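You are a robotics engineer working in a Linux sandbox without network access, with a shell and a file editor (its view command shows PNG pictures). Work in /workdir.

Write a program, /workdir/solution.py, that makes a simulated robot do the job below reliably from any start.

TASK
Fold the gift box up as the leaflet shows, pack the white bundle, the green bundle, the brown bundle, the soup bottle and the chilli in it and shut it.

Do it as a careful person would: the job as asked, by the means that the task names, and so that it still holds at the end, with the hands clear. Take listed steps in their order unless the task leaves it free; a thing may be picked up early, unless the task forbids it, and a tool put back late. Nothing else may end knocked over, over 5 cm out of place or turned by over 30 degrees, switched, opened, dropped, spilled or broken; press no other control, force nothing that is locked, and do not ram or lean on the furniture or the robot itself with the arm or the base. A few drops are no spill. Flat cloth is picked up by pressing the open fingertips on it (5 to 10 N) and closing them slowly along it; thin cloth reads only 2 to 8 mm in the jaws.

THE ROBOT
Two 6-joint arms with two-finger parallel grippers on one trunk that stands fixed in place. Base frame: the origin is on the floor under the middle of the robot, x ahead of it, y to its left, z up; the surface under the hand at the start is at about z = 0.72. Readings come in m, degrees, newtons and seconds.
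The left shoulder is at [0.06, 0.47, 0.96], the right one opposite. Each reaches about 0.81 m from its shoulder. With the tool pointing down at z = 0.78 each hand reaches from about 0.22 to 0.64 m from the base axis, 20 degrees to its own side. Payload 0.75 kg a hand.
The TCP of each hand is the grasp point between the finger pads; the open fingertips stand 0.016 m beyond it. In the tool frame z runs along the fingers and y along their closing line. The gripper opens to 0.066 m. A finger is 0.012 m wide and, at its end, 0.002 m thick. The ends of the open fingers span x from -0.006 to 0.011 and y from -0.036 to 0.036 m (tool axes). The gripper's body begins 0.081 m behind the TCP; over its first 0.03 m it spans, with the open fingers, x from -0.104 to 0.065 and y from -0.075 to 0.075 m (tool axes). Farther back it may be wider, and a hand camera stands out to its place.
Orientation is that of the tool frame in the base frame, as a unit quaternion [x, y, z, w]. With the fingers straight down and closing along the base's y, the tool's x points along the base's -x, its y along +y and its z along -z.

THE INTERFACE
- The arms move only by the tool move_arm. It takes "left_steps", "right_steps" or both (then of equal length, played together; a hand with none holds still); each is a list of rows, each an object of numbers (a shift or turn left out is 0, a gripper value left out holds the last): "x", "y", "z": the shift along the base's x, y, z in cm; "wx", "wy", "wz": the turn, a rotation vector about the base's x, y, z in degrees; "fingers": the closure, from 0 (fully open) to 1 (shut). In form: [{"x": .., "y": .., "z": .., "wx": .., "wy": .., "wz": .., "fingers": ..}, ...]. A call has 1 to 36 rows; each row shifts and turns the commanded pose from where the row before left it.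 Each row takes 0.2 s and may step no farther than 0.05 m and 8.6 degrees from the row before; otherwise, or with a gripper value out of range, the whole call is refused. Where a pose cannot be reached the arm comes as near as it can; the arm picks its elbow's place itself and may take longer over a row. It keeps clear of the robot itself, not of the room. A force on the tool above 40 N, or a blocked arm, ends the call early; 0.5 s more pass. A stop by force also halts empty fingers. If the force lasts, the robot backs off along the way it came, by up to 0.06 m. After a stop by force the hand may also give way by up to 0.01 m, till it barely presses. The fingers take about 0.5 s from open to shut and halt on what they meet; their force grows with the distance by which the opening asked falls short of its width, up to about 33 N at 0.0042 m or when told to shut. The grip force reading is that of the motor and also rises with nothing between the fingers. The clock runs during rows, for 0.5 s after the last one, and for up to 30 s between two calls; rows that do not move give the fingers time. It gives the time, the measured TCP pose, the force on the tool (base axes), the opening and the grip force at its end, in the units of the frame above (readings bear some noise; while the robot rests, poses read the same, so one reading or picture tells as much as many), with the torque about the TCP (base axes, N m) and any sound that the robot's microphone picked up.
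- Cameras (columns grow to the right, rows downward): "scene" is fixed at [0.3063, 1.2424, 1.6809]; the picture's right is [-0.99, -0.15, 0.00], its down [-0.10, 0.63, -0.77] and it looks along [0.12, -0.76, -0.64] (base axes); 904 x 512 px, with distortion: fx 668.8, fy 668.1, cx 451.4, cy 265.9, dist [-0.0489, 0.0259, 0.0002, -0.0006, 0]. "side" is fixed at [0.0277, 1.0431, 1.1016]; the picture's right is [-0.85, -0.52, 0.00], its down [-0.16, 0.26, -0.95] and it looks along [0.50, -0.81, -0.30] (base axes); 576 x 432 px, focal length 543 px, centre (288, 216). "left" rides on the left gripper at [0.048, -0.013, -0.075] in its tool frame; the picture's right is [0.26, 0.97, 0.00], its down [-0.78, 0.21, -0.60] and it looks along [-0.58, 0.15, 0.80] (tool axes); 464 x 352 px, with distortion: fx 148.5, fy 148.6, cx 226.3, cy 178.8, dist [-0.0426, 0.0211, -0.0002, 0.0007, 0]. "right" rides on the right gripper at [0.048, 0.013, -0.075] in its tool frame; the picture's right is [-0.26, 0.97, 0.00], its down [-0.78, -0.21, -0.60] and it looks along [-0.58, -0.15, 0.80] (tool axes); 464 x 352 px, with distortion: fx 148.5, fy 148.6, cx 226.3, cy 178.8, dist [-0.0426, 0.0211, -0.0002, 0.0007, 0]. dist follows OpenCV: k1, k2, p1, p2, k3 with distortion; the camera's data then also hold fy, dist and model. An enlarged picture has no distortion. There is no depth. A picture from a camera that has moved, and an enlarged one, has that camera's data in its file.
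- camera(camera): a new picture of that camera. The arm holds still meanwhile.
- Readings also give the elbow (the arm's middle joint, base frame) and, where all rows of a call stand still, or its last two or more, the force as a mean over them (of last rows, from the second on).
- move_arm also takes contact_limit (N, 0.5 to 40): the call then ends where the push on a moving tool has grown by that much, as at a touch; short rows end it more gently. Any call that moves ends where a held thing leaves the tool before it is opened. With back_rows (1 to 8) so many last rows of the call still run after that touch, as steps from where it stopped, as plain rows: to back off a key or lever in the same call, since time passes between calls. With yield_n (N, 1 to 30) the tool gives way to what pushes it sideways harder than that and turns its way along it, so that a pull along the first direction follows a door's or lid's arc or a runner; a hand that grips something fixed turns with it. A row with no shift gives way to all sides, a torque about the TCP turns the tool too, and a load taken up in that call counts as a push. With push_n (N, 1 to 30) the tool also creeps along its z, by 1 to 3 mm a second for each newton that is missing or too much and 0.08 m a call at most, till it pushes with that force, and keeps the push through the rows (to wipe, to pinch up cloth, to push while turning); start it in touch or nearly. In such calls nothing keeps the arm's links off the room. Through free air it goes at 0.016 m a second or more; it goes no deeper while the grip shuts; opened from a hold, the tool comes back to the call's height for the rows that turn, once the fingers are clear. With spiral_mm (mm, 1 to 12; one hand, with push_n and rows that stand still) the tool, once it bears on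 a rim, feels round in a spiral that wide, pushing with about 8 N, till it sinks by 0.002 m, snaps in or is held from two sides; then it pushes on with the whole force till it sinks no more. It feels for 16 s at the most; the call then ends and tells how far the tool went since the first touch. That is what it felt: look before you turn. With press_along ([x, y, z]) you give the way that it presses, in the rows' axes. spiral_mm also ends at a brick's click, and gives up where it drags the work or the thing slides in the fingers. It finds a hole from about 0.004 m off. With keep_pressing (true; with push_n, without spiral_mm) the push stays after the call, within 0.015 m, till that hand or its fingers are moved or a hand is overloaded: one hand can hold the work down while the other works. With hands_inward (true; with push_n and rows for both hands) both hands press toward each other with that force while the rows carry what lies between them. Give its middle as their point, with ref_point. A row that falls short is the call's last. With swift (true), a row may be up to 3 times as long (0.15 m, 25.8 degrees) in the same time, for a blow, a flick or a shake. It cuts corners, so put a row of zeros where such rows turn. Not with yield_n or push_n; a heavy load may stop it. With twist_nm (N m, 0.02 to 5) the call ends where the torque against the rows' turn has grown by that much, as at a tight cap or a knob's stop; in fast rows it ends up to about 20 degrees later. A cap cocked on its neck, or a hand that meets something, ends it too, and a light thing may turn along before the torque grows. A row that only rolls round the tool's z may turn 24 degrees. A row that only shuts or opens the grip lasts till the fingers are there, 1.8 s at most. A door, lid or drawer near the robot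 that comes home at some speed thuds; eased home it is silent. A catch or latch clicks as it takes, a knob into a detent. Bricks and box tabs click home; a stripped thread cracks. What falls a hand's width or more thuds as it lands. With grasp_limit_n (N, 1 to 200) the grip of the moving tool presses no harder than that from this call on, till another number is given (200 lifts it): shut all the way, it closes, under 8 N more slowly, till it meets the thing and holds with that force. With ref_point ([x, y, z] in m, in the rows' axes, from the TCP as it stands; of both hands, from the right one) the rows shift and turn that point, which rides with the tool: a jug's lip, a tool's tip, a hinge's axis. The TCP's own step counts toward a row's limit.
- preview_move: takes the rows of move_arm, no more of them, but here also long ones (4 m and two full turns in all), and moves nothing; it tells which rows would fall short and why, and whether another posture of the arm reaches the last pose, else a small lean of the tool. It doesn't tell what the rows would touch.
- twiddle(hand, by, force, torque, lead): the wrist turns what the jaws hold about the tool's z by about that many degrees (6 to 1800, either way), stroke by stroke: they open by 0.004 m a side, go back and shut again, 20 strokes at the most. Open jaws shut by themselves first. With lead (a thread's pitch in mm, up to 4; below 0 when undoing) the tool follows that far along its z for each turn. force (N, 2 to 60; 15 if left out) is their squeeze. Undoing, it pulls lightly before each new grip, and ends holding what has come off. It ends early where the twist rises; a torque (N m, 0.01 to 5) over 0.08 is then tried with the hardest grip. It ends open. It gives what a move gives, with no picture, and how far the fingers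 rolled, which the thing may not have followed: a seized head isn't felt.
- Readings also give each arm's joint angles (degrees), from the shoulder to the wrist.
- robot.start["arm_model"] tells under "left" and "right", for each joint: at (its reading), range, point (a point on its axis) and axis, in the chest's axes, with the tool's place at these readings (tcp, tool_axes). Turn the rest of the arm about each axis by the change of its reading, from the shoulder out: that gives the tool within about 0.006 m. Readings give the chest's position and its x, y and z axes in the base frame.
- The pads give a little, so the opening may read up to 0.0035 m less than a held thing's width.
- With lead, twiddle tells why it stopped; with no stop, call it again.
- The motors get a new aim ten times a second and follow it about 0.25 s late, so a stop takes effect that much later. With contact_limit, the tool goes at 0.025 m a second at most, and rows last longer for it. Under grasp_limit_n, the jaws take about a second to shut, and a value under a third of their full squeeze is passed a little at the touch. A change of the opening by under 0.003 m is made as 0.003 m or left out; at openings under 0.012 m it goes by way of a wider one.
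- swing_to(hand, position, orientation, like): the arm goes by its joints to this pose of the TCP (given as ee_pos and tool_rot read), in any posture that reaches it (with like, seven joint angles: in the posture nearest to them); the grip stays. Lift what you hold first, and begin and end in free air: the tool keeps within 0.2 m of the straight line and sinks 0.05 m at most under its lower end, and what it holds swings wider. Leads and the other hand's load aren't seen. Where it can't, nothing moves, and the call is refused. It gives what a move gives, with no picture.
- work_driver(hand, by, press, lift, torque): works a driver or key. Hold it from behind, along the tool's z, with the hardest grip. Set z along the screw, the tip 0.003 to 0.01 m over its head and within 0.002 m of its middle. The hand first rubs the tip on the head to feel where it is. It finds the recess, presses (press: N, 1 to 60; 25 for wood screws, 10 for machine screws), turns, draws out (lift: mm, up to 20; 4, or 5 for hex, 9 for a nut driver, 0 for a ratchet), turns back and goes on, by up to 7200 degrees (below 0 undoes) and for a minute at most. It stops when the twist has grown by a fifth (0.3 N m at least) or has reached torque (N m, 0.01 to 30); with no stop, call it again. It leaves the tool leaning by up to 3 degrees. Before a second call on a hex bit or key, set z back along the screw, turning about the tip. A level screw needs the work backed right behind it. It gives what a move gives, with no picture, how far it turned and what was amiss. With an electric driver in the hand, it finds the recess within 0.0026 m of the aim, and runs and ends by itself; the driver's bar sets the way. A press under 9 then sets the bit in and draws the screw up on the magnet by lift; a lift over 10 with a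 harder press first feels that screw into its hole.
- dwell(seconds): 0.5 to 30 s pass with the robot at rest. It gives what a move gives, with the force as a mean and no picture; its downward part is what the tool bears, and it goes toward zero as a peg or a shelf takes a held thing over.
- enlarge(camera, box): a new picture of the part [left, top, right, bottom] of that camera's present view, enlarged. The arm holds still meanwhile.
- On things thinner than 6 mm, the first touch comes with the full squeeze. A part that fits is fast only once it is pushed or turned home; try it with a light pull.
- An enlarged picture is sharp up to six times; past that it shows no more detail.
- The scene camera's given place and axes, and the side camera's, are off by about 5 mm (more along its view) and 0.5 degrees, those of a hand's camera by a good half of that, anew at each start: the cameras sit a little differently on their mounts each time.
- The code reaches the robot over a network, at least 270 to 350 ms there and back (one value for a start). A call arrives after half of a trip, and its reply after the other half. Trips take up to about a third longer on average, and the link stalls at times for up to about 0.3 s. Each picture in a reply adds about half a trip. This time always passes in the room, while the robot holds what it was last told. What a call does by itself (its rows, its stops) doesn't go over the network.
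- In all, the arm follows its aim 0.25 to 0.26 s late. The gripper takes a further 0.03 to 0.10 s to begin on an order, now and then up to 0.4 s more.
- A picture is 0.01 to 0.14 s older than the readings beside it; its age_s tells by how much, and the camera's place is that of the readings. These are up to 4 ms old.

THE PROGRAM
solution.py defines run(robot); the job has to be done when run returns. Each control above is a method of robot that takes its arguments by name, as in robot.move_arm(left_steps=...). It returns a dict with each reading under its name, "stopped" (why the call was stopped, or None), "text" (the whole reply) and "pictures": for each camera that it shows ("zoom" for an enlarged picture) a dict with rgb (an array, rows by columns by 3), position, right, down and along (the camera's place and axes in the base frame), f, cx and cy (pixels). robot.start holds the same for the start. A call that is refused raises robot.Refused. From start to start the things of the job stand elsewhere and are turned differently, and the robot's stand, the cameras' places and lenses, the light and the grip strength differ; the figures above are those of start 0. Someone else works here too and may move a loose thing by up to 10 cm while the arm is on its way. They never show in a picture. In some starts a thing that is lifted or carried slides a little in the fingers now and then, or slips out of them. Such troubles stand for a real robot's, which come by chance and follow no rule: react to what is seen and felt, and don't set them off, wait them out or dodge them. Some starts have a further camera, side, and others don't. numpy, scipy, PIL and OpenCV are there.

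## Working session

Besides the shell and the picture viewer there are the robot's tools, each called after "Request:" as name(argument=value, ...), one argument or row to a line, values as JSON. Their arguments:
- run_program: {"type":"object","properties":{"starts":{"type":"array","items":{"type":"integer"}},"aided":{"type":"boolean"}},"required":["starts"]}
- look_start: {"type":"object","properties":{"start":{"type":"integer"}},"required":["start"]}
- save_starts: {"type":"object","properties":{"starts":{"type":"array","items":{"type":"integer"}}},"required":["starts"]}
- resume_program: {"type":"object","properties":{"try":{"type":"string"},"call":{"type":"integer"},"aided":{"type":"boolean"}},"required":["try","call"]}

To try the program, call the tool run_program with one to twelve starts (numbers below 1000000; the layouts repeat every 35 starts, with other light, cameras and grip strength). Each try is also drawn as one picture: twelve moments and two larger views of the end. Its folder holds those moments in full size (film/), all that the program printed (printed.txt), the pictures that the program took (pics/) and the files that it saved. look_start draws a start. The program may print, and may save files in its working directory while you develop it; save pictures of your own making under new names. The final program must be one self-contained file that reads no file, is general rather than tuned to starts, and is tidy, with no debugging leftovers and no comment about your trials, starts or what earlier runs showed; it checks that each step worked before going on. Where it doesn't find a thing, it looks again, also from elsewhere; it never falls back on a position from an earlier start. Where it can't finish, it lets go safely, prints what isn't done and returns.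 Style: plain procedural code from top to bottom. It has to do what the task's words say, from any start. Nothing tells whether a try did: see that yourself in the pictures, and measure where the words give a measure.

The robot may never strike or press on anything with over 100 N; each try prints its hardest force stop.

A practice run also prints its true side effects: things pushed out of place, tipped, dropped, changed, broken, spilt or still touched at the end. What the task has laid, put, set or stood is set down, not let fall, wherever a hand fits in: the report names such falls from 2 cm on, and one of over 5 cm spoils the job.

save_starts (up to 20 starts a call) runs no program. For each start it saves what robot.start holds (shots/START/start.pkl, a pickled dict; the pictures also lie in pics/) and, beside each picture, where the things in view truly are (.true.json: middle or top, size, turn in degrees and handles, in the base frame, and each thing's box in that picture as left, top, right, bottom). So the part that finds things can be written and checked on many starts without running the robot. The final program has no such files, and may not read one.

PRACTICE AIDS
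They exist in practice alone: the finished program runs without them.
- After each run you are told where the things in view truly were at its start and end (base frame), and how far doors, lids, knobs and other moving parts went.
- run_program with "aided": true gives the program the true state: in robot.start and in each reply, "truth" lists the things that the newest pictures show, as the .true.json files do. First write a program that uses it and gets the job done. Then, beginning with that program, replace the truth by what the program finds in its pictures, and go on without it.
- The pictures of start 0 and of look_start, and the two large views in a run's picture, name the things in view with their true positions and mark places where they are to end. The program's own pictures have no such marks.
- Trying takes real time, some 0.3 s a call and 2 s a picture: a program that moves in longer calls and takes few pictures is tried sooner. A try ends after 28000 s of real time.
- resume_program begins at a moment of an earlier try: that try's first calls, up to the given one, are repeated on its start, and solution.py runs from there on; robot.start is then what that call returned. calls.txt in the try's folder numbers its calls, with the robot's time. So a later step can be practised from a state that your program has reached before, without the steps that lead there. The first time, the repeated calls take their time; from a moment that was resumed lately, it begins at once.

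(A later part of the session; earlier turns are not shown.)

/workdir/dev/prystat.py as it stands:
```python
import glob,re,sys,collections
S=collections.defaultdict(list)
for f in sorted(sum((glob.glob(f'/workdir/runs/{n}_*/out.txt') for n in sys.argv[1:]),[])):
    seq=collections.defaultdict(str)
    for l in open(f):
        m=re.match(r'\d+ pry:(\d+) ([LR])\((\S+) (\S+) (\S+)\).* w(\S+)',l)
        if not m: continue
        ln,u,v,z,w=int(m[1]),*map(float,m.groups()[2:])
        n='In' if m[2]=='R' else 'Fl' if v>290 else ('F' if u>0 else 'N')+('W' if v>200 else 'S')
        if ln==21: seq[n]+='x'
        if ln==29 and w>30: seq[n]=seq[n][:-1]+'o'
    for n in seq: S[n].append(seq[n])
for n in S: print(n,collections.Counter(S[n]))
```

Request:
run_program(
  starts=[1000,2016,3032,4048,5064,6080,7096,8112,9128,10144,11160,12176],
  aided=true,
)

```text
start 1000: the program ran to its end; ended at 2367 s after 991 calls; force stops 0; side effects: none; picture: runs/086_start1000/film.png
truly, at the start (base frame, m): gift box middle [0.375, 0.244, 0.721], turned -28.0 degrees; white bundle middle [0.474, -0.02, 0.73], turned -1.0 degrees; gift box inside top [0.376, 0.245, 0.723], turned -28.0 degrees; green bundle middle [0.573, -0.14, 0.73], turned -113.0 degrees; brown bundle middle [0.313, -0.274, 0.73], turned 71.0 degrees; soup bottle middle [0.409, -0.213, 0.732], turned -126.0 degrees; chilli middle [0.358, -0.079, 0.733], turned -1.0 degrees; gift box front wall middle [0.325, 0.148, 0.721], turned to -0.0 degrees (shut 90.0, open 0.0); gift box wall top middle [0.311, 0.121, 0.721], turned to -0.0 degrees (shut 90.0, open 0.0); gift box right side middle [0.488, 0.184, 0.721], turned to 0.0 degrees (shut 90.0, open 0.0); gift box right front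 ear middle [0.438, 0.089, 0.721], turned to -0.0 degrees (shut 90.0, open 0.0); gift box inner wall middle [0.297, 0.095, 0.721], turned to -0.0 degrees (shut 90.0, open 0.0); gift box back wall middle [0.425, 0.34, 0.721], turned to -0.0 degrees (shut 90.0, open 0.0); gift box left side middle [0.262, 0.303, 0.721], turned to 0.0 degrees (shut 90.0, open 0.0); gift box left front ear middle [0.212, 0.208, 0.721], turned to -0.0 degrees (shut 90.0, open 0.0); gift box right back ear middle [0.538, 0.279, 0.721], turned to 0.0 degrees (shut 90.0, open 0.0)
truly, at the end (base frame, m): gift box middle [0.404, -0.073, 0.721], turned 0.0 degrees; white bundle middle [0.404, -0.118, 0.733], turned 0.0 degrees; green bundle middle [0.402, -0.088, 0.733], turned -1.0 degrees; brown bundle middle [0.402, -0.058, 0.733], turned 180.0 degrees; soup bottle middle [0.432, -0.025, 0.735], turned -2.0 degrees; chilli middle [0.35, -0.017, 0.736], turned -149.0 degrees; gift box wall top middle [0.404, -0.151, 0.775], turned to 89.0 degrees (shut 90.0, open 0.0); gift box left front ear middle [0.332, -0.151, 0.748], turned to 89.6 degrees (shut 90.0, open 0.0); gift box front wall middle [0.404, -0.155, 0.748], turned to 89.5 degrees (shut 90.0, open 0.0); gift box lid flap middle [0.404, -0.143, 0.755], turned to 88.2 degrees (shut 90.0, open 0.0); gift box inner wall middle [0.404, -0.147, 0.749], turned to 90.2 degrees (shut 90.0, open 0.0); gift box right front ear middle [0.477, -0.151, 0.748], turned to 89.6 degrees (shut 90.0, open 0.0); gift box lid middle [0.404, -0.066, 0.776], turned to 91.3 degrees (shut 90.0, open 0.0); gift box left lid wing middle [0.308, -0.07, 0.756], turned to 92.0 degrees (shut 90.0, open 0.0); gift box left side middle [0.302, -0.073, 0.748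], turned to 89.5 degrees (shut 90.0, open 0.0); gift box right lid wing middle [0.5, -0.069, 0.756], turned to 91.6 degrees (shut 90.0, open 0.0)
truly, parts that move: gift box front wall turns from 90 (shut) to 0 (open) degrees: -0 at the start, -0.1 to 90.5 on the way, 89.5 at the end; gift box wall top turns from 90 (shut) to 0 (open) degrees: -0 at the start, -0.5 to 97.8 on the way, 89 at the end; gift box right side turns from 90 (shut) to 0 (open) degrees: 0 at the start, 0 to 160.5 on the way, 89.5 at the end; gift box right front ear turns from 90 (shut) to 0 (open) degrees: -0 at the start, -77 to 155.2 on the way, 89.6 at the end; gift box inner wall turns from 90 (shut) to 0 (open) degrees: -0 at the start, -0 to 109.5 on the way, 90.2 at the end; gift box back wall turns from 90 (shut) to 0 (open) degrees: -0 at the start, -0.4 to 90.5 on the way, 87.5 at the end; gift box left side turns from 90 (shut) to 0 (open) degrees: 0 at the start, 0 to 157.5 on the way, 89.5 at the end; gift box left front ear turns from 90 (shut) to 0 (open) degrees: -0 at the start, -67.5 to 156.7 on the way, 89.6 at the end

start 2016: the program ran to its end; ended at 1841 s after 769 calls; force stops 0; side effects: none; picture: runs/086_start2016/film.png
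truly, at the start (base frame, m): gift box middle [0.402, 0.144, 0.721], turned 0.0 degrees; white bundle middle [0.465, -0.148, 0.73], turned -171.0 degrees; gift box inside top [0.402, 0.146, 0.723], turned 0.0 degrees; green bundle middle [0.522, -0.049, 0.73], turned -162.0 degrees; brown bundle middle [0.437, -0.222, 0.73], turned -4.0 degrees; soup bottle middle [0.492, -0.289, 0.732], turned -177.0 degrees; chilli middle [0.613, -0.29, 0.733], turned 24.0 degrees; gift box front wall middle [0.402, 0.036, 0.721], turned to -0.0 degrees (shut 90.0, open 0.0); gift box left front ear middle [0.274, 0.037, 0.722], turned to -0.0 degrees (shut 90.0, open 0.0); gift box wall top middle [0.402, 0.006, 0.721], turned to -0.0 degrees (shut 90.0, open 0.0); gift box left side middle [0.274, 0.144, 0.721], turned to -0.0 degrees (shut 90.0, open 0.0); gift box inner wall middle [0.402, -0.024, 0.721], turned to 0.0 degrees (shut 90.0, open 0.0); gift box back wall middle [0.403, 0.252, 0.721], turned to -0.0 degrees (shut 90.0, open 0.0); gift box left back ear middle [0.275, 0.252, 0.721], turned to 0.0 degrees (shut 90.0, open 0.0); gift box right front ear middle [0.53, 0.036, 0.721], turned to -0.0 degrees (shut 90.0, open 0.0); gift box right side middle [0.53, 0.144, 0.721], turned to 0.0 degrees (shut 90.0, open 0.0)
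truly, at the end (base frame, m): gift box middle [0.407, -0.062, 0.721], turned 1.0 degrees; white bundle middle [0.409, -0.109, 0.733], turned 2.0 degrees; gift box inside top [0.407, -0.06, 0.723], turned 1.0 degrees; green bundle middle [0.41, -0.081, 0.733], turned -178.0 degrees; brown bundle middle [0.405, -0.052, 0.733], turned 0.0 degrees; soup bottle middle [0.434, -0.015, 0.735], turned 2.0 degrees; chilli middle [0.352, -0.012, 0.736], turned 57.0 degrees; gift box wall top middle [0.409, -0.141, 0.775], turned to 89.7 degrees (shut 90.0, open 0.0); gift box left front ear middle [0.337, -0.142, 0.748], turned to 89.6 degrees (shut 90.0, open 0.0); gift box front wall middle [0.409, -0.144, 0.748], turned to 89.5 degrees (shut 90.0, open 0.0); gift box inner wall middle [0.409, -0.137, 0.748], turned to 89.5 degrees (shut 90.0, open 0.0); gift box lid flap middle [0.409, -0.132, 0.748], turned to 86.0 degrees (shut 90.0, open 0.0); gift box right front ear middle [0.482, -0.139, 0.748], turned to 89.6 degrees (shut 90.0, open 0.0); gift box lid middle [0.407, -0.055, 0.772], turned to 93.8 degrees (shut 90.0, open 0.0); gift box left side middle [0.306, -0.065, 0.748], turned to 89.5 degrees (shut 90.0, open 0.0); gift box left lid wing middle [0.311, -0.06, 0.752], turned to 93.4 degrees (shut 90.0, open 0.0)
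truly, parts that move: gift box front wall turns from 90 (shut) to 0 (open) degrees: -0 at the start, -0.1 to 90.5 on the way, 89.5 at the end; gift box left front ear turns from 90 (shut) to 0 (open) degrees: -0 at the start, -65.9 to 156 on the way, 89.6 at the end; gift box wall top turns from 90 (shut) to 0 (open) degrees: -0 at the start, -0.3 to 97.4 on the way, 89.7 at the end; gift box left side turns from 90 (shut) to 0 (open) degrees: -0 at the start, -0 to 157 on the way, 89.5 at the end; gift box inner wall turns from 90 (shut) to 0 (open) degrees: 0 at the start, -0.1 to 110.5 on the way, 89.5 at the end; gift box back wall turns from 90 (shut) to 0 (open) degrees: -0 at the start, -0.3 to 90.5 on the way, 87.9 at the end; gift box left back ear turns from 90 (shut) to 0 (open) degrees: 0 at the start, -65.9 to 156.5 on the way, 89.8 at the end; gift box right front ear turns from 90 (shut) to 0 (open) degrees: -0 at the start, -77.4 to 155.1 on the way, 89.6 at the end

start 3032: the program ran to its end; ended at 2121 s after 884 calls; force stops 0; side effects: none; picture: runs/086_start3032/film.png
truly, at the start (base frame, m): gift box middle [0.405, 0.254, 0.721], turned -19.0 degrees; white bundle middle [0.377, -0.002, 0.73], turned -5.0 degrees; gift box inside top [0.406, 0.255, 0.723], turned -19.0 degrees; green bundle middle [0.401, -0.067, 0.73], turned 8.0 degrees; brown bundle middle [0.386, -0.208, 0.73], turned -123.0 degrees; soup bottle middle [0.556, -0.115, 0.732], turned 123.0 degrees; chilli middle [0.498, -0.236, 0.733], turned 4.0 degrees; gift box front wall middle [0.369, 0.152, 0.721], turned to -0.0 degrees (shut 90.0, open 0.0); gift box wall top middle [0.359, 0.124, 0.721], turned to -0.0 degrees (shut 90.0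, open 0.0); gift box inner wall middle [0.35, 0.096, 0.721], turned to -0.0 degrees (shut 90.0, open 0.0); gift box left front ear middle [0.249, 0.195, 0.721], turned to -0.0 degrees (shut 90.0, open 0.0); gift box left side middle [0.284, 0.296, 0.721], turned to 0.0 degrees (shut 90.0, open 0.0); gift box right front ear middle [0.49, 0.11, 0.721], turned to -0.0 degrees (shut 90.0, open 0.0); gift box right side middle [0.526, 0.211, 0.721], turned to 0.0 degrees (shut 90.0, open 0.0); gift box back wall middle [0.441, 0.356, 0.721], turned to -0.0 degrees (shut 90.0, open 0.0); gift box left back ear middle [0.32, 0.398, 0.721], turned to 0.0 degrees (shut 90.0, open 0.0)
truly, at the end (base frame, m): gift box middle [0.397, -0.059, 0.721], turned -1.0 degrees; white bundle middle [0.396, -0.104, 0.733], turned -1.0 degrees; gift box inside top [0.397, -0.057, 0.723], turned -1.0 degrees; green bundle middle [0.393, -0.073, 0.733], turned 179.0 degrees; brown bundle middle [0.398, -0.045, 0.733], turned -3.0 degrees; soup bottle middle [0.423, -0.009, 0.735], turned 179.0 degrees; chilli middle [0.346, -0.008, 0.736], turned 62.0 degrees; gift box wall top middle [0.395, -0.137, 0.775], turned to 85.0 degrees (shut 90.0, open 0.0); gift box front wall middle [0.395, -0.14, 0.748], turned to 89.5 degrees (shut 90.0, open 0.0); gift box left front ear middle [0.322, -0.135, 0.748], turned to 89.6 degrees (shut 90.0, open 0.0); gift box inner wall middle [0.395, -0.133, 0.749], turned to 94.2 degrees (shut 90.0, open 0.0); gift box lid flap middle [0.395, -0.13, 0.746], turned to 87.6 degrees (shut 90.0, open 0.0); gift box right front ear middle [0.467, -0.139, 0.748], turned to 89.6 degrees (shut 90.0, open 0.0); gift box lid middle [0.397, -0.053, 0.771], turned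 to 92.5 degrees (shut 90.0, open 0.0); gift box left lid wing middle [0.3, -0.054, 0.751], turned to 92.5 degrees (shut 90.0, open 0.0); gift box left side middle [0.295, -0.056, 0.748], turned to 89.5 degrees (shut 90.0, open 0.0)
truly, parts that move: gift box front wall turns from 90 (shut) to 0 (open) degrees: -0 at the start, -0.1 to 90.5 on the way, 89.5 at the end; gift box wall top turns from 90 (shut) to 0 (open) degrees: -0 at the start, -0.2 to 96.7 on the way, 85 at the end; gift box inner wall turns from 90 (shut) to 0 (open) degrees: -0 at the start, -0 to 109.2 on the way, 94.2 at the end; gift box left front ear turns from 90 (shut) to 0 (open) degrees: -0 at the start, -55.3 to 154.1 on the way, 89.6 at the end; gift box left side turns from 90 (shut) to 0 (open) degrees: 0 at the start, 0 to 153.7 on the way, 89.5 at the end; gift box right front ear turns from 90 (shut) to 0 (open) degrees: -0 at the start, -77.5 to 152.9 on the way, 89.6 at the end; gift box right side turns from 90 (shut) to 0 (open) degrees: 0 at the start, 0 to 160.7 on the way, 89.5 at the end; gift box back wall turns from 90 (shut) to 0 (open) degrees: -0 at the start, -0.5 to 90.5 on the way, 89.8 at the end

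start 4048: the program ran to its end; ended at 2055 s after 902 calls; force stops 0; side effects: none; picture: runs/086_start4048/film.png
truly, at the start (base frame, m): gift box middle [0.374, 0.226, 0.721], turned 8.0 degrees; white bundle middle [0.309, -0.028, 0.73], turned 0.0 degrees; gift box inside top [0.373, 0.228, 0.723], turned 8.0 degrees; green bundle middle [0.337, -0.135, 0.73], turned -145.0 degrees; brown bundle middle [0.508, -0.278, 0.73], turned -96.0 degrees; soup bottle middle [0.499, -0.037, 0.732], turned -129.0 degrees; chilli middle [0.388, -0.265, 0.733], turned -57.0 degrees; gift box front wall middle [0.389, 0.119, 0.721], turned to -0.0 degrees (shut 90.0, open 0.0); gift box wall top middle [0.393, 0.089, 0.721], turned to -0.0 degrees (shut 90.0, open 0.0); gift box inner wall middle [0.397, 0.06, 0.721], turned to -0.0 degrees (shut 90.0, open 0.0); gift box left front ear middle [0.262, 0.101, 0.721], turned to -0.0 degrees (shut 90.0, open 0.0); gift box left side middle [0.247, 0.208, 0.721], turned to 0.0 degrees (shut 90.0, open 0.0); gift box right front ear middle [0.516, 0.138, 0.721], turned to -0.0 degrees (shut 90.0, open 0.0); gift box right side middle [0.5, 0.244, 0.721], turned to 0.0 degrees (shut 90.0, open 0.0); gift box back wall middle [0.358, 0.333, 0.721], turned to -0.0 degrees (shut 90.0, open 0.0); gift box left back ear middle [0.232, 0.314, 0.721], turned to 0.0 degrees (shut 90.0, open 0.0)
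truly, at the end (base frame, m): gift box middle [0.407, -0.073, 0.721], turned 0.0 degrees; white bundle middle [0.406, -0.12, 0.733], turned -1.0 degrees; gift box inside top [0.407, -0.071, 0.723], turned 0.0 degrees; green bundle middle [0.403, -0.092, 0.733], turned -1.0 degrees; brown bundle middle [0.408, -0.063, 0.733], turned 0.0 degrees; soup bottle middle [0.434, -0.024, 0.735], turned 1.0 degrees; chilli middle [0.354, -0.024, 0.736], turned 6.0 degrees; gift box wall top middle [0.408, -0.151, 0.775], turned to 86.5 degrees (shut 90.0, open 0.0); gift box left front ear middle [0.336, -0.152, 0.748], turned to 89.6 degrees (shut 90.0, open 0.0); gift box front wall middle [0.408, -0.155, 0.748], turned to 89.5 degrees (shut 90.0, open 0.0); gift box inner wall middle [0.408, -0.148, 0.749], turned to 92.8 degrees (shut 90.0, open 0.0); gift box lid flap middle [0.408, -0.144, 0.747], turned to 87.4 degrees (shut 90.0, open 0.0); gift box right front ear middle [0.48, -0.151, 0.748], turned to 89.6 degrees (shut 90.0, open 0.0); gift box lid middle [0.407, -0.067, 0.772], turned to 92.7 degrees (shut 90.0, open 0.0); gift box left lid wing middle [0.311, -0.071, 0.751], turned to 91.3 degrees (shut 90.0, open 0.0); gift box left side middle [0.306, -0.074, 0.748], turned to 89.5 degrees (shut 90.0, open 0.0)
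truly, parts that move: gift box front wall turns from 90 (shut) to 0 (open) degrees: -0 at the start, -0.1 to 90.5 on the way, 89.5 at the end; gift box wall top turns from 90 (shut) to 0 (open) degrees: -0 at the start, -0.2 to 97.8 on the way, 86.5 at the end; gift box inner wall turns from 90 (shut) to 0 (open) degrees: -0 at the start, -0 to 108.9 on the way, 92.8 at the end; gift box left front ear turns from 90 (shut) to 0 (open) degrees: -0 at the start, -59.5 to 154.3 on the way, 89.6 at the end; gift box left side turns from 90 (shut) to 0 (open) degrees: 0 at the start, 0 to 155 on the way, 89.5 at the end; gift box right front ear turns from 90 (shut) to 0 (open) degrees: -0 at the start, -76.2 to 154.6 on the way, 89.6 at the end; gift box right side turns from 90 (shut) to 0 (open) degrees: 0 at the start, 0 to 160.2 on the way, 89.5 at the end; gift box back wall turns from 90 (shut) to 0 (open) degrees: -0 at the start, -0.3 to 90.5 on the way, 89.4 at the end

start 5064: the program ran to its end; ended at 1909 s after 809 calls; force stops 1, the hardest at 40 N; side effects: none; picture: runs/086_start5064/film.png
truly, at the start (base frame, m): gift box middle [0.332, 0.299, 0.721], turned 10.0 degrees; white bundle middle [0.313, -0.032, 0.73], turned -5.0 degrees; gift box inside top [0.332, 0.301, 0.723], turned 10.0 degrees; green bundle middle [0.618, -0.065, 0.73], turned 162.0 degrees; brown bundle middle [0.306, -0.216, 0.73], turned 64.0 degrees; soup bottle middle [0.443, -0.151, 0.732], turned -24.0 degrees; chilli middle [0.56, -0.175, 0.733], turned -65.0 degrees; gift box front wall middle [0.351, 0.192, 0.721], turned to -0.0 degrees (shut 90.0, open 0.0); gift box right front ear middle [0.477, 0.215, 0.721], turned to -0.0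 degrees (shut 90.0, open 0.0); gift box wall top middle [0.356, 0.163, 0.721], turned to -0.0 degrees (shut 90.0, open 0.0); gift box right side middle [0.459, 0.321, 0.721], turned to 0.0 degrees (shut 90.0, open 0.0); gift box inner wall middle [0.361, 0.134, 0.721], turned to -0.0 degrees (shut 90.0, open 0.0); gift box back wall middle [0.314, 0.406, 0.721], turned to -0.0 degrees (shut 90.0, open 0.0); gift box right back ear middle [0.44, 0.427, 0.721], turned to 0.0 degrees (shut 90.0, open 0.0); gift box left front ear middle [0.224, 0.171, 0.721], turned to -0.0 degrees (shut 90.0, open 0.0); gift box left side middle [0.206, 0.277, 0.721], turned to -0.0 degrees (shut 90.0, open 0.0)
truly, at the end (base frame, m): gift box middle [0.402, -0.065, 0.721], turned -1.0 degrees; white bundle middle [0.403, -0.117, 0.734], turned -1.0 degrees; gift box inside top [0.402, -0.063, 0.723], turned -1.0 degrees; green bundle middle [0.401, -0.08, 0.734], turned 178.0 degrees; brown bundle middle [0.402, -0.052, 0.733], turned 177.0 degrees; soup bottle middle [0.432, -0.017, 0.735], turned -2.0 degrees; chilli middle [0.351, -0.013, 0.736], turned -7.0 degrees; gift box wall top middle [0.401, -0.143, 0.774], turned to 92.0 degrees (shut 90.0, open 0.0); gift box front wall middle [0.4, -0.147, 0.748], turned to 89.5 degrees (shut 90.0, open 0.0); gift box left front ear middle [0.328, -0.142, 0.748], turned to 89.6 degrees (shut 90.0, open 0.0); gift box inner wall middle [0.401, -0.14, 0.748], turned to 87.3 degrees (shut 90.0, open 0.0); gift box lid flap middle [0.401, -0.135, 0.747], turned to 86.2 degrees (shut 90.0, open 0.0); gift box right front ear middle [0.473, -0.145, 0.748], turned to 89.6 degrees (shut 90.0, open 0.0); gift box lid middle [0.402, -0.058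, 0.772], turned to 93.7 degrees (shut 90.0, open 0.0); gift box left side middle [0.301, -0.063, 0.748], turned to 89.6 degrees (shut 90.0, open 0.0); gift box left lid wing middle [0.306, -0.059, 0.751], turned to 91.9 degrees (shut 90.0, open 0.0)
truly, parts that move: gift box front wall turns from 90 (shut) to 0 (open) degrees: -0 at the start, -0.1 to 90.5 on the way, 89.5 at the end; gift box right front ear turns from 90 (shut) to 0 (open) degrees: -0 at the start, -76.5 to 152.7 on the way, 89.6 at the end; gift box wall top turns from 90 (shut) to 0 (open) degrees: -0 at the start, -0.3 to 97.6 on the way, 92 at the end; gift box right side turns from 90 (shut) to 0 (open) degrees: 0 at the start, 0 to 160.3 on the way, 89.6 at the end; gift box inner wall turns from 90 (shut) to 0 (open) degrees: -0 at the start, -0 to 110.5 on the way, 87.3 at the end; gift box back wall turns from 90 (shut) to 0 (open) degrees: -0 at the start, -0.2 to 90.5 on the way, 88.4 at the end; gift box right back ear turns from 90 (shut) to 0 (open) degrees: 0 at the start, -76.4 to 154.2 on the way, 89.5 at the end; gift box left front ear turns from 90 (shut) to 0 (open) degrees: -0 at the start, -50.9 to 155.4 on the way, 89.6 at the end
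Trouble: the left arm was stopped on its way.

start 6080: the program ran to its end; ended at 2069 s after 851 calls; force stops 0; side effects: none; picture: runs/086_start6080/film.png
truly, at the start (base frame, m): gift box middle [0.394, 0.221, 0.721], turned 31.0 degrees; white bundle middle [0.405, -0.026, 0.73], turned 176.0 degrees; gift box inside top [0.393, 0.222, 0.723], turned 31.0 degrees; green bundle middle [0.393, -0.108, 0.73], turned -11.0 degrees; brown bundle middle [0.35, -0.174, 0.73], turned 0.0 degrees; soup bottle middle [0.59, -0.108, 0.732], turned 132.0 degrees; chilli middle [0.283, -0.233, 0.733], turned 115.0 degrees; gift box left side middle [0.284, 0.155, 0.721], turned to 0.0 degrees (shut 90.0, open 0.0); gift box left front ear middle [0.339, 0.063, 0.721], turned to -0.0 degrees (shut 90.0, open 0.0); gift box front wall middle [0.449, 0.127, 0.721], turned to -0.0 degrees (shut 90.0, open 0.0); gift box wall top middle [0.464, 0.101, 0.721], turned to -0.0 degrees (shut 90.0, open 0.0); gift box left back ear middle [0.229, 0.248, 0.721], turned to 0.0 degrees (shut 90.0, open 0.0); gift box inner wall middle [0.479, 0.076, 0.721], turned to -0.0 degrees (shut 90.0, open 0.0); gift box back wall middle [0.339, 0.314, 0.721], turned to -0.0 degrees (shut 90.0, open 0.0); gift box right side middle [0.505, 0.286, 0.721], turned to 0.0 degrees (shut 90.0, open 0.0); gift box right front ear middle [0.559, 0.193, 0.721], turned to -0.0 degrees (shut 90.0, open 0.0)
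truly, at the end (base frame, m): gift box middle [0.4, -0.067, 0.721], turned 0.0 degrees; white bundle middle [0.401, -0.115, 0.734], turned 180.0 degrees; gift box inside top [0.4, -0.065, 0.723], turned 0.0 degrees; green bundle middle [0.4, -0.082, 0.733], turned 0.0 degrees; brown bundle middle [0.4, -0.052, 0.733], turned -179.0 degrees; soup bottle middle [0.431, -0.014, 0.735], turned 180.0 degrees; chilli middle [0.348, -0.015, 0.736], turned -5.0 degrees; gift box wall top middle [0.401, -0.145, 0.775], turned to 86.7 degrees (shut 90.0, open 0.0); gift box front wall middle [0.401, -0.149, 0.748], turned to 89.5 degrees (shut 90.0, open 0.0); gift box left front ear middle [0.328, -0.145, 0.748], turned to 89.6 degrees (shut 90.0, open 0.0); gift box inner wall middle [0.401, -0.141, 0.749], turned to 92.5 degrees (shut 90.0, open 0.0); gift box lid flap middle [0.401, -0.138, 0.746], turned to 88.2 degrees (shut 90.0, open 0.0); gift box right front ear middle [0.473, -0.145, 0.748], turned to 89.6 degrees (shut 90.0, open 0.0); gift box lid middle [0.4, -0.062, 0.771], turned to 92.0 degrees (shut 90.0, open 0.0); gift box left lid wing middle [0.304, -0.065, 0.751], turned to 92.1 degrees (shut 90.0, open 0.0); gift box left side middle [0.299, -0.067, 0.748], turned to 89.5 degrees (shut 90.0, open 0.0)
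truly, parts that move: gift box left side turns from 90 (shut) to 0 (open) degrees: 0 at the start, 0 to 157.4 on the way, 89.5 at the end; gift box left front ear turns from 90 (shut) to 0 (open) degrees: -0 at the start, -67.1 to 156.1 on the way, 89.6 at the end; gift box front wall turns from 90 (shut) to 0 (open) degrees: -0 at the start, -0.1 to 90.5 on the way, 89.5 at the end; gift box wall top turns from 90 (shut) to 0 (open) degrees: -0 at the start, -0.3 to 97.8 on the way, 86.7 at the end; gift box left back ear turns from 90 (shut) to 0 (open) degrees: 0 at the start, -67 to 157.4 on the way, 89.8 at the end; gift box inner wall turns from 90 (shut) to 0 (open) degrees: -0 at the start, -0.1 to 109.1 on the way, 92.5 at the end; gift box back wall turns from 90 (shut) to 0 (open) degrees: -0 at the start, -0.5 to 90.5 on the way, 90.3 at the end; gift box right side turns from 90 (shut) to 0 (open) degrees: 0 at the start, 0 to 160.5 on the way, 89.4 at the end

start 7096: the program ran to its end; ended at 2238 s after 894 calls; force stops 0; side effects: none; picture: runs/086_start7096/film.png
truly, at the start (base frame, m): gift box middle [0.378, 0.389, 0.721], turned 34.0 degrees; white bundle middle [0.371, 0.118, 0.73], turned -17.0 degrees; gift box inside top [0.377, 0.391, 0.723], turned 34.0 degrees; green bundle middle [0.275, 0.032, 0.73], turned -5.0 degrees; brown bundle middle [0.32, -0.131, 0.73], turned 10.0 degrees; soup bottle middle [0.532, -0.007, 0.732], turned 10.0 degrees; chilli middle [0.518, 0.16, 0.733], turned -131.0 degrees; gift box right side middle [0.484, 0.461, 0.721], turned to 0.0 degrees (shut 90.0, open 0.0); gift box front wall middle [0.439, 0.3, 0.721], turned to -0.0 degrees (shut 90.0, open 0.0); gift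 box back wall middle [0.317, 0.479, 0.721], turned to -0.0 degrees (shut 90.0, open 0.0); gift box wall top middle [0.455, 0.275, 0.721], turned to -0.0 degrees (shut 90.0, open 0.0); gift box right front ear middle [0.544, 0.372, 0.721], turned to -0.0 degrees (shut 90.0, open 0.0); gift box right back ear middle [0.423, 0.55, 0.721], turned to 0.0 degrees (shut 90.0, open 0.0); gift box inner wall middle [0.472, 0.251, 0.721], turned to -0.0 degrees (shut 90.0, open 0.0); gift box left side middle [0.272, 0.317, 0.721], turned to 0.0 degrees (shut 90.0, open 0.0); leaflet middle [0.668, 0.438, 0.853], turned -80.0 degrees
truly, at the end (base frame, m): gift box middle [0.402, -0.055, 0.721], turned 0.0 degrees; white bundle middle [0.401, -0.102, 0.733], turned 0.0 degrees; gift box inside top [0.402, -0.053, 0.723], turned 0.0 degrees; green bundle middle [0.401, -0.073, 0.733], turned 0.0 degrees; brown bundle middle [0.4, -0.042, 0.733], turned 180.0 degrees; soup bottle middle [0.429, -0.005, 0.735], turned -180.0 degrees; chilli middle [0.35, -0.004, 0.736], turned 140.0 degrees; gift box wall top middle [0.402, -0.133, 0.775], turned to 85.1 degrees (shut 90.0, open 0.0); gift box front wall middle [0.402, -0.137, 0.748], turned to 89.5 degrees (shut 90.0, open 0.0); gift box left front ear middle [0.33, -0.134, 0.748], turned to 89.6 degrees (shut 90.0, open 0.0); gift box inner wall middle [0.402, -0.13, 0.749], turned to 94.1 degrees (shut 90.0, open 0.0); gift box lid flap middle [0.402, -0.125, 0.747], turned to 86.5 degrees (shut 90.0, open 0.0); gift box right front ear middle [0.475, -0.133, 0.748], turned to 89.6 degrees (shut 90.0, open 0.0); gift box lid middle [0.402, -0.049, 0.772], turned to 93.4 degrees (shut 90.0, open 0.0); gift box left side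 middle [0.3, -0.055, 0.748], turned to 89.5 degrees (shut 90.0, open 0.0); gift box left lid wing middle [0.306, -0.052, 0.751], turned to 93.0 degrees (shut 90.0, open 0.0)
truly, parts that move: gift box right side turns from 90 (shut) to 0 (open) degrees: 0 at the start, 0 to 160.5 on the way, 89.5 at the end; gift box front wall turns from 90 (shut) to 0 (open) degrees: -0 at the start, -0.1 to 90.5 on the way, 89.5 at the end; gift box back wall turns from 90 (shut) to 0 (open) degrees: -0 at the start, -1.3 to 90.5 on the way, 88.6 at the end; gift box wall top turns from 90 (shut) to 0 (open) degrees: -0 at the start, -0 to 97.4 on the way, 85.1 at the end; gift box right front ear turns from 90 (shut) to 0 (open) degrees: -0 at the start, -77.2 to 154.1 on the way, 89.6 at the end; gift box right back ear turns from 90 (shut) to 0 (open) degrees: 0 at the start, -77.2 to 154.8 on the way, 89.5 at the end; gift box inner wall turns from 90 (shut) to 0 (open) degrees: -0 at the start, -0 to 110.2 on the way, 94.1 at the end; gift box left side turns from 90 (shut) to 0 (open) degrees: 0 at the start, 0 to 156.4 on the way, 89.5 at the end

start 8112: the program ran to its end; ended at 1967 s after 807 calls; force stops 0; side effects: none; picture: runs/086_start8112/film.png
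truly, at the start (base frame, m): gift box middle [0.355, 0.122, 0.721], turned 13.0 degrees; white bundle middle [0.495, -0.343, 0.73], turned 87.0 degrees; gift box inside top [0.354, 0.123, 0.723], turned 13.0 degrees; green bundle middle [0.394, -0.214, 0.73], turned -4.0 degrees; brown bundle middle [0.639, -0.149, 0.73], turned -68.0 degrees; soup bottle middle [0.316, -0.303, 0.732], turned -4.0 degrees; chilli middle [0.522, -0.088, 0.733], turned 174.0 degrees; gift box front wall middle [0.379, 0.016, 0.721], turned to -0.0 degrees (shut 90.0, open 0.0); gift box wall top middle [0.386, -0.013, 0.721], turned to -0.0 degrees (shut 90.0, open 0.0); gift box left side middle [0.23, 0.093, 0.721], turned to 0.0 degrees (shut 90.0, open 0.0); gift box left front ear middle [0.254, -0.012, 0.721], turned to -0.0 degrees (shut 90.0, open 0.0); gift box inner wall middle [0.393, -0.041, 0.721], turned to -0.0 degrees (shut 90.0, open 0.0); gift box back wall middle [0.33, 0.227, 0.721], turned to -0.0 degrees (shut 90.0, open 0.0); gift box right side middle [0.479, 0.151, 0.721], turned to 0.0 degrees (shut 90.0, open 0.0); gift box right front ear middle [0.504, 0.046, 0.721], turned to -0.0 degrees (shut 90.0, open 0.0); gift box left back ear middle [0.206, 0.197, 0.721], turned to 0.0 degrees (shut 90.0, open 0.0)
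truly, at the end (base frame, m): gift box middle [0.398, -0.072, 0.721], turned -2.0 degrees; white bundle middle [0.396, -0.125, 0.734], turned 178.0 degrees; gift box inside top [0.398, -0.07, 0.723], turned -2.0 degrees; green bundle middle [0.396, -0.087, 0.733], turned -2.0 degrees; brown bundle middle [0.398, -0.057, 0.733], turned -2.0 degrees; soup bottle middle [0.428, -0.024, 0.735], turned -2.0 degrees; chilli middle [0.347, -0.019, 0.736], turned -128.0 degrees; gift box wall top middle [0.395, -0.15, 0.775], turned to 79.1 degrees (shut 90.0, open 0.0); gift box front wall middle [0.395, -0.153, 0.748], turned to 89.6 degrees (shut 90.0, open 0.0); gift box inner wall middle [0.395, -0.146, 0.75], turned to 100.0 degrees (shut 90.0, open 0.0); gift box left front ear middle [0.323, -0.148, 0.748], turned to 89.6 degrees (shut 90.0, open 0.0); gift box lid flap middle [0.395, -0.142, 0.748], turned to 86.7 degrees (shut 90.0, open 0.0); gift box right front ear middle [0.467, -0.152, 0.748], turned to 89.6 degrees (shut 90.0, open 0.0); gift box lid middle [0.398, -0.065, 0.772], turned to 93.2 degrees (shut 90.0, open 0.0); gift box left lid wing middle [0.301, -0.065, 0.752], turned to 91.7 degrees (shut 90.0, open 0.0); gift box left side middle [0.296, -0.068, 0.748], turned to 89.5 degrees (shut 90.0, open 0.0)
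truly, parts that move: gift box front wall turns from 90 (shut) to 0 (open) degrees: -0 at the start, -0.6 to 90.6 on the way, 89.6 at the end; gift box wall top turns from 90 (shut) to 0 (open) degrees: -0 at the start, -1.4 to 79.4 on the way, 79.1 at the end; gift box left side turns from 90 (shut) to 0 (open) degrees: 0 at the start, 0 to 152.2 on the way, 89.5 at the end; gift box left front ear turns from 90 (shut) to 0 (open) degrees: -0 at the start, -49.7 to 155.3 on the way, 89.6 at the end; gift box inner wall turns from 90 (shut) to 0 (open) degrees: -0 at the start, -0 to 132 on the way, 100 at the end; gift box back wall turns from 90 (shut) to 0 (open) degrees: -0 at the start, -0.3 to 90.5 on the way, 88.5 at the end; gift box right side turns from 90 (shut) to 0 (open) degrees: 0 at the start, 0 to 160.7 on the way, 89.5 at the end; gift box right front ear turns from 90 (shut) to 0 (open) degrees: -0 at the start, -77.7 to 154.1 on the way, 89.6 at the end

start 9128: the program ran to its end; ended at 1853 s after 752 calls; force stops 0; side effects: none; picture: runs/086_start9128/film.png
truly, at the start (base frame, m): gift box middle [0.407, 0.265, 0.721], turned 8.0 degrees; white bundle middle [0.462, -0.062, 0.73], turned 5.0 degrees; gift box inside top [0.407, 0.267, 0.723], turned 8.0 degrees; green bundle middle [0.365, -0.124, 0.73], turned -3.0 degrees; brown bundle middle [0.368, -0.178, 0.73], turned 0.0 degrees; soup bottle middle [0.472, -0.278, 0.732], turned 117.0 degrees; chilli middle [0.554, -0.131, 0.733], turned -104.0 degrees; gift box left front ear middle [0.295, 0.141, 0.721], turned to -0.0 degrees (shut 90.0, open 0.0); gift box wall top middle [0.426, 0.128, 0.721], turned to -0.0 degrees (shut 90.0, open 0.0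); gift box inner wall middle [0.43, 0.099, 0.721], turned to -0.0 degrees (shut 90.0, open 0.0); gift box front wall middle [0.422, 0.158, 0.721], turned to -0.0 degrees (shut 90.0, open 0.0); gift box left side middle [0.28, 0.247, 0.721], turned to 0.0 degrees (shut 90.0, open 0.0); gift box right front ear middle [0.549, 0.177, 0.721], turned to -0.0 degrees (shut 90.0, open 0.0); gift box left back ear middle [0.265, 0.354, 0.721], turned to 0.0 degrees (shut 90.0, open 0.0); gift box right side middle [0.534, 0.283, 0.721], turned to 0.0 degrees (shut 90.0, open 0.0); gift box back wall middle [0.392, 0.372, 0.721], turned to -0.0 degrees (shut 90.0, open 0.0)
truly, at the end (base frame, m): gift box middle [0.403, -0.066, 0.721], turned -1.0 degrees; white bundle middle [0.401, -0.116, 0.733], turned 179.0 degrees; gift box inside top [0.403, -0.064, 0.723], turned -1.0 degrees; green bundle middle [0.402, -0.084, 0.733], turned -1.0 degrees; brown bundle middle [0.402, -0.055, 0.733], turned -2.0 degrees; soup bottle middle [0.435, -0.017, 0.735], turned 179.0 degrees; chilli middle [0.352, -0.012, 0.736], turned -104.0 degrees; gift box wall top middle [0.402, -0.144, 0.775], turned to 86.4 degrees (shut 90.0, open 0.0); gift box front wall middle [0.402, -0.147, 0.748], turned to 89.5 degrees (shut 90.0, open 0.0); gift box left front ear middle [0.33, -0.143, 0.748], turned to 89.6 degrees (shut 90.0, open 0.0); gift box inner wall middle [0.402, -0.14, 0.749], turned to 92.8 degrees (shut 90.0, open 0.0); gift box lid flap middle [0.402, -0.136, 0.746], turned to 87.3 degrees (shut 90.0, open 0.0); gift box right front ear middle [0.474, -0.145, 0.748], turned to 89.6 degrees (shut 90.0, open 0.0); gift box lid middle [0.403, -0.06, 0.771], turned to 92.8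 degrees (shut 90.0, open 0.0); gift box left lid wing middle [0.307, -0.061, 0.751], turned to 91.9 degrees (shut 90.0, open 0.0); gift box left side middle [0.301, -0.064, 0.748], turned to 89.5 degrees (shut 90.0, open 0.0)
truly, parts that move: gift box left front ear turns from 90 (shut) to 0 (open) degrees: -0 at the start, -50.2 to 153.9 on the way, 89.6 at the end; gift box wall top turns from 90 (shut) to 0 (open) degrees: -0 at the start, -0.3 to 97.4 on the way, 86.4 at the end; gift box inner wall turns from 90 (shut) to 0 (open) degrees: -0 at the start, -0 to 109.4 on the way, 92.8 at the end; gift box front wall turns from 90 (shut) to 0 (open) degrees: -0 at the start, -0.1 to 90.5 on the way, 89.5 at the end; gift box left side turns from 90 (shut) to 0 (open) degrees: 0 at the start, 0 to 152.3 on the way, 89.5 at the end; gift box right front ear turns from 90 (shut) to 0 (open) degrees: -0 at the start, -76.9 to 156.1 on the way, 89.6 at the end; gift box left back ear turns from 90 (shut) to 0 (open) degrees: 0 at the start, -50.2 to 156.8 on the way, 89.6 at the end; gift box right side turns from 90 (shut) to 0 (open) degrees: 0 at the start, 0 to 160.5 on the way, 89.5 at the end

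start 10144: the program ran to its end; ended at 1846 s after 761 calls; force stops 0; side effects: none; picture: runs/086_start10144/film.png
truly, at the start (base frame, m): gift box middle [0.355, 0.148, 0.721], turned -4.0 degrees; white bundle middle [0.316, -0.141, 0.73], turned 9.0 degrees; gift box inside top [0.355, 0.15, 0.723], turned -4.0 degrees; green bundle middle [0.349, -0.242, 0.73], turned 11.0 degrees; brown bundle middle [0.575, -0.209, 0.73], turned 90.0 degrees; soup bottle middle [0.493, -0.242, 0.732], turned 51.0 degrees; chilli middle [0.635, -0.222, 0.733], turned 76.0 degrees; gift box front wall middle [0.347, 0.04, 0.721], turned to -0.0 degrees (shut 90.0, open 0.0); gift box wall top middle [0.345, 0.01, 0.721], turned to -0.0 degrees (shut 90.0, open 0.0); gift box inner wall middle [0.343, -0.019, 0.721], turned to -0.0 degrees (shut 90.0, open 0.0); gift box left front ear middle [0.219, 0.051, 0.721], turned to -0.0 degrees (shut 90.0, open 0.0); gift box right front ear middle [0.475, 0.031, 0.721], turned to -0.0 degrees (shut 90.0, open 0.0); gift box left side middle [0.227, 0.158, 0.721], turned to 0.0 degrees (shut 90.0, open 0.0); gift box right side middle [0.483, 0.138, 0.721], turned to 0.0 degrees (shut 90.0, open 0.0); gift box back wall middle [0.364, 0.256, 0.721], turned to -0.0 degrees (shut 90.0, open 0.0); gift box left back ear middle [0.236, 0.265, 0.721], turned to 0.0 degrees (shut 90.0, open 0.0)
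truly, at the end (base frame, m): gift box middle [0.4, -0.059, 0.721], turned 1.0 degrees; white bundle middle [0.401, -0.108, 0.733], turned -179.0 degrees; gift box inside top [0.4, -0.057, 0.723], turned 1.0 degrees; green bundle middle [0.399, -0.076, 0.733], turned -179.0 degrees; brown bundle middle [0.397, -0.047, 0.733], turned 180.0 degrees; soup bottle middle [0.431, -0.01, 0.735], turned -179.0 degrees; chilli middle [0.346, -0.005, 0.736], turned 46.0 degrees; gift box wall top middle [0.401, -0.137, 0.775], turned to 84.6 degrees (shut 90.0, open 0.0); gift box left front ear middle [0.329, -0.139, 0.748], turned to 89.6 degrees (shut 90.0, open 0.0); gift box front wall middle [0.401, -0.141, 0.748], turned to 89.5 degrees (shut 90.0, open 0.0); gift box inner wall middle [0.401, -0.134, 0.749], turned to 94.6 degrees (shut 90.0, open 0.0); gift box lid flap middle [0.401, -0.129, 0.754], turned to 87.8 degrees (shut 90.0, open 0.0); gift box right front ear middle [0.473, -0.136, 0.748], turned to 89.6 degrees (shut 90.0, open 0.0); gift box lid middle [0.399, -0.052, 0.775], turned to 91.8 degrees (shut 90.0, open 0.0); gift box left lid wing middle [0.304, -0.057, 0.755], turned to 92.9 degrees (shut 90.0, open 0.0); gift box left side middle [0.298, -0.061, 0.748], turned to 89.6 degrees (shut 90.0, open 0.0)
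truly, parts that move: gift box front wall turns from 90 (shut) to 0 (open) degrees: -0 at the start, -0.1 to 90.5 on the way, 89.5 at the end; gift box wall top turns from 90 (shut) to 0 (open) degrees: -0 at the start, -0.2 to 96.9 on the way, 84.6 at the end; gift box inner wall turns from 90 (shut) to 0 (open) degrees: -0 at the start, -0 to 109.3 on the way, 94.6 at the end; gift box left front ear turns from 90 (shut) to 0 (open) degrees: -0 at the start, -64.5 to 153.7 on the way, 89.6 at the end; gift box right front ear turns from 90 (shut) to 0 (open) degrees: -0 at the start, -76.6 to 152.7 on the way, 89.6 at the end; gift box left side turns from 90 (shut) to 0 (open) degrees: 0 at the start, 0 to 156.5 on the way, 89.6 at the end; gift box right side turns from 90 (shut) to 0 (open) degrees: 0 at the start, 0 to 160.4 on the way, 89.5 at the end; gift box back wall turns from 90 (shut) to 0 (open) degrees: -0 at the start, -0.8 to 90.5 on the way, 87.6 at the end

start 11160: the program ran to its end; ended at 1852 s after 775 calls; force stops 0; side effects: none; picture: runs/086_start11160/film.png
truly, at the start (base frame, m): gift box middle [0.344, 0.232, 0.721], turned -7.0 degrees; white bundle middle [0.494, -0.122, 0.73], turned -1.0 degrees; gift box inside top [0.344, 0.234, 0.723], turned -7.0 degrees; green bundle middle [0.324, -0.028, 0.73], turned -11.0 degrees; brown bundle middle [0.228, -0.24, 0.73], turned -76.0 degrees; soup bottle middle [0.453, -0.254, 0.732], turned 150.0 degrees; chilli middle [0.573, -0.056, 0.733], turned 136.0 degrees; gift box front wall middle [0.33, 0.125, 0.721], turned to -0.0 degrees (shut 90.0, open 0.0); gift box wall top middle [0.326, 0.095, 0.721], turned to -0.0 degrees (shut 90.0, open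 0.0); gift box right front ear middle [0.457, 0.11, 0.721], turned to -0.0 degrees (shut 90.0, open 0.0); gift box right side middle [0.471, 0.216, 0.721], turned to 0.0 degrees (shut 90.0, open 0.0); gift box inner wall middle [0.322, 0.066, 0.721], turned to -0.0 degrees (shut 90.0, open 0.0); gift box back wall middle [0.357, 0.34, 0.721], turned to -0.0 degrees (shut 90.0, open 0.0); gift box left front ear middle [0.203, 0.142, 0.721], turned to -0.0 degrees (shut 90.0, open 0.0); gift box left side middle [0.216, 0.249, 0.721], turned to 0.0 degrees (shut 90.0, open 0.0); gift box right back ear middle [0.484, 0.323, 0.721], turned to 0.0 degrees (shut 90.0, open 0.0)
truly, at the end (base frame, m): gift box middle [0.401, -0.066, 0.721], turned -2.0 degrees; white bundle middle [0.399, -0.119, 0.733], turned -1.0 degrees; gift box inside top [0.401, -0.064, 0.723], turned -2.0 degrees; green bundle middle [0.399, -0.088, 0.734], turned -1.0 degrees; brown bundle middle [0.399, -0.053, 0.733], turned -2.0 degrees; soup bottle middle [0.429, -0.017, 0.735], turned 179.0 degrees; chilli middle [0.348, -0.013, 0.736], turned -76.0 degrees; gift box wall top middle [0.399, -0.144, 0.775], turned to 83.5 degrees (shut 90.0, open 0.0); gift box front wall middle [0.399, -0.148, 0.748], turned to 89.5 degrees (shut 90.0, open 0.0); gift box inner wall middle [0.399, -0.14, 0.749], turned to 95.7 degrees (shut 90.0, open 0.0); gift box left front ear middle [0.326, -0.142, 0.748], turned to 89.6 degrees (shut 90.0, open 0.0); gift box lid flap middle [0.399, -0.136, 0.747], turned to 86.3 degrees (shut 90.0, open 0.0); gift box right front ear middle [0.471, -0.146, 0.748], turned to 89.6 degrees (shut 90.0, open 0.0); gift box lid middle [0.401, -0.059, 0.772], turned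 to 93.6 degrees (shut 90.0, open 0.0); gift box left side middle [0.299, -0.063, 0.748], turned to 89.6 degrees (shut 90.0, open 0.0); gift box left lid wing middle [0.305, -0.059, 0.751], turned to 92.4 degrees (shut 90.0, open 0.0)
truly, parts that move: gift box front wall turns from 90 (shut) to 0 (open) degrees: -0 at the start, -0.1 to 90.5 on the way, 89.5 at the end; gift box wall top turns from 90 (shut) to 0 (open) degrees: -0 at the start, -0.1 to 97.3 on the way, 83.5 at the end; gift box right front ear turns from 90 (shut) to 0 (open) degrees: -0 at the start, -77.2 to 151.9 on the way, 89.6 at the end; gift box right side turns from 90 (shut) to 0 (open) degrees: 0 at the start, 0 to 160.5 on the way, 89.6 at the end; gift box inner wall turns from 90 (shut) to 0 (open) degrees: -0 at the start, -0 to 109.4 on the way, 95.7 at the end; gift box back wall turns from 90 (shut) to 0 (open) degrees: -0 at the start, -0.9 to 90.5 on the way, 88.3 at the end; gift box left front ear turns from 90 (shut) to 0 (open) degrees: -0 at the start, -55.8 to 154.2 on the way, 89.6 at the end; gift box left side turns from 90 (shut) to 0 (open) degrees: 0 at the start, 0 to 153.9 on the way, 89.6 at the end

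start 12176: the program ran to its end; ended at 2342 s after 984 calls; force stops 0; side effects: none; picture: runs/086_start12176/film.png
truly, at the start (base frame, m): gift box middle [0.377, 0.34, 0.721], turned 23.0 degrees; white bundle middle [0.361, 0.042, 0.73], turned 7.0 degrees; gift box inside top [0.376, 0.342, 0.723], turned 23.0 degrees; green bundle middle [0.436, -0.029, 0.73], turned 4.0 degrees; brown bundle middle [0.383, -0.158, 0.73], turned 89.0 degrees; soup bottle middle [0.548, 0.072, 0.732], turned -156.0 degrees; chilli middle [0.507, -0.111, 0.733], turned -9.0 degrees; gift box right side middle [0.495, 0.39, 0.721], turned to 0.0 degrees (shut 90.0, open 0.0); gift box right front ear middle [0.537, 0.291, 0.721], turned to -0.0 degrees (shut 90.0, open 0.0); leaflet middle [0.701, 0.375, 0.853], turned -82.0 degrees; gift box front wall middle [0.419, 0.241, 0.721], turned to -0.0 degrees (shut 90.0, open 0.0); gift box right back ear middle [0.453, 0.489, 0.721], turned to 0.0 degrees (shut 90.0, open 0.0); gift box back wall middle [0.335, 0.44, 0.721], turned to -0.0 degrees (shut 90.0, open 0.0); gift box wall top middle [0.431, 0.213, 0.721], turned to -0.0 degrees (shut 90.0, open 0.0); gift box inner wall middle [0.443, 0.186, 0.721], turned to -0.0 degrees (shut 90.0, open 0.0); gift box left side middle [0.259, 0.29, 0.721], turned to 0.0 degrees (shut 90.0, open 0.0)
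truly, at the end (base frame, m): gift box middle [0.404, -0.067, 0.721], turned -2.0 degrees; white bundle middle [0.404, -0.116, 0.734], turned 178.0 degrees; gift box inside top [0.404, -0.065, 0.723], turned -2.0 degrees; green bundle middle [0.401, -0.086, 0.733], turned 178.0 degrees; brown bundle middle [0.399, -0.054, 0.733], turned 178.0 degrees; soup bottle middle [0.437, -0.019, 0.735], turned -180.0 degrees; chilli middle [0.352, -0.014, 0.736], turned -101.0 degrees; gift box wall top middle [0.402, -0.146, 0.775], turned to 84.4 degrees (shut 90.0, open 0.0); gift box front wall middle [0.402, -0.149, 0.748], turned to 89.5 degrees (shut 90.0, open 0.0); gift box inner wall middle [0.402, -0.142, 0.749], turned to 94.8 degrees (shut 90.0, open 0.0); gift box left front ear middle [0.33, -0.144, 0.748], turned to 89.6 degrees (shut 90.0, open 0.0); gift box lid flap middle [0.402, -0.138, 0.748], turned to 88.4 degrees (shut 90.0, open 0.0); gift box right front ear middle [0.474, -0.147, 0.748], turned to 89.6 degrees (shut 90.0, open 0.0); gift box lid middle [0.404, -0.062, 0.772], turned to 91.8 degrees (shut 90.0, open 0.0); gift box left lid wing middle [0.308, -0.062, 0.752], turned to 92.1 degrees (shut 90.0, open 0.0); gift box left side middle [0.302, -0.064, 0.748], turned to 89.4 degrees (shut 90.0, open 0.0)
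truly, parts that move: gift box right side turns from 90 (shut) to 0 (open) degrees: 0 at the start, 0 to 160.6 on the way, 89.4 at the end; gift box right front ear turns from 90 (shut) to 0 (open) degrees: -0 at the start, -77.5 to 153.7 on the way, 89.6 at the end; gift box front wall turns from 90 (shut) to 0 (open) degrees: -0 at the start, -0.1 to 90.5 on the way, 89.5 at the end; gift box right back ear turns from 90 (shut) to 0 (open) degrees: 0 at the start, -77.5 to 156 on the way, 89.6 at the end; gift box back wall turns from 90 (shut) to 0 (open) degrees: -0 at the start, -0.9 to 90.5 on the way, 89.9 at the end; gift box wall top turns from 90 (shut) to 0 (open) degrees: -0 at the start, -0.3 to 97.5 on the way, 84.4 at the end; gift box inner wall turns from 90 (shut) to 0 (open) degrees: -0 at the start, -0.1 to 109.5 on the way, 94.8 at the end; gift box left side turns from 90 (shut) to 0 (open) degrees: 0 at the start, 0 to 153.4 on the way, 89.4 at the end
```

```bash
cd /workdir && W=230 dev/sum 085 | grep -v "click, click"; python3 dev/prystat.py 085; grep -c "held thing left" runs/085*/out.txt | tr '\n' ' '
```

```text
# 085_*
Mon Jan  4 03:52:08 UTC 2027grep: /workdir/runs/085_*/out.txt: No such file or directory
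grep: runs/085*/out.txt: No such file or directory
```

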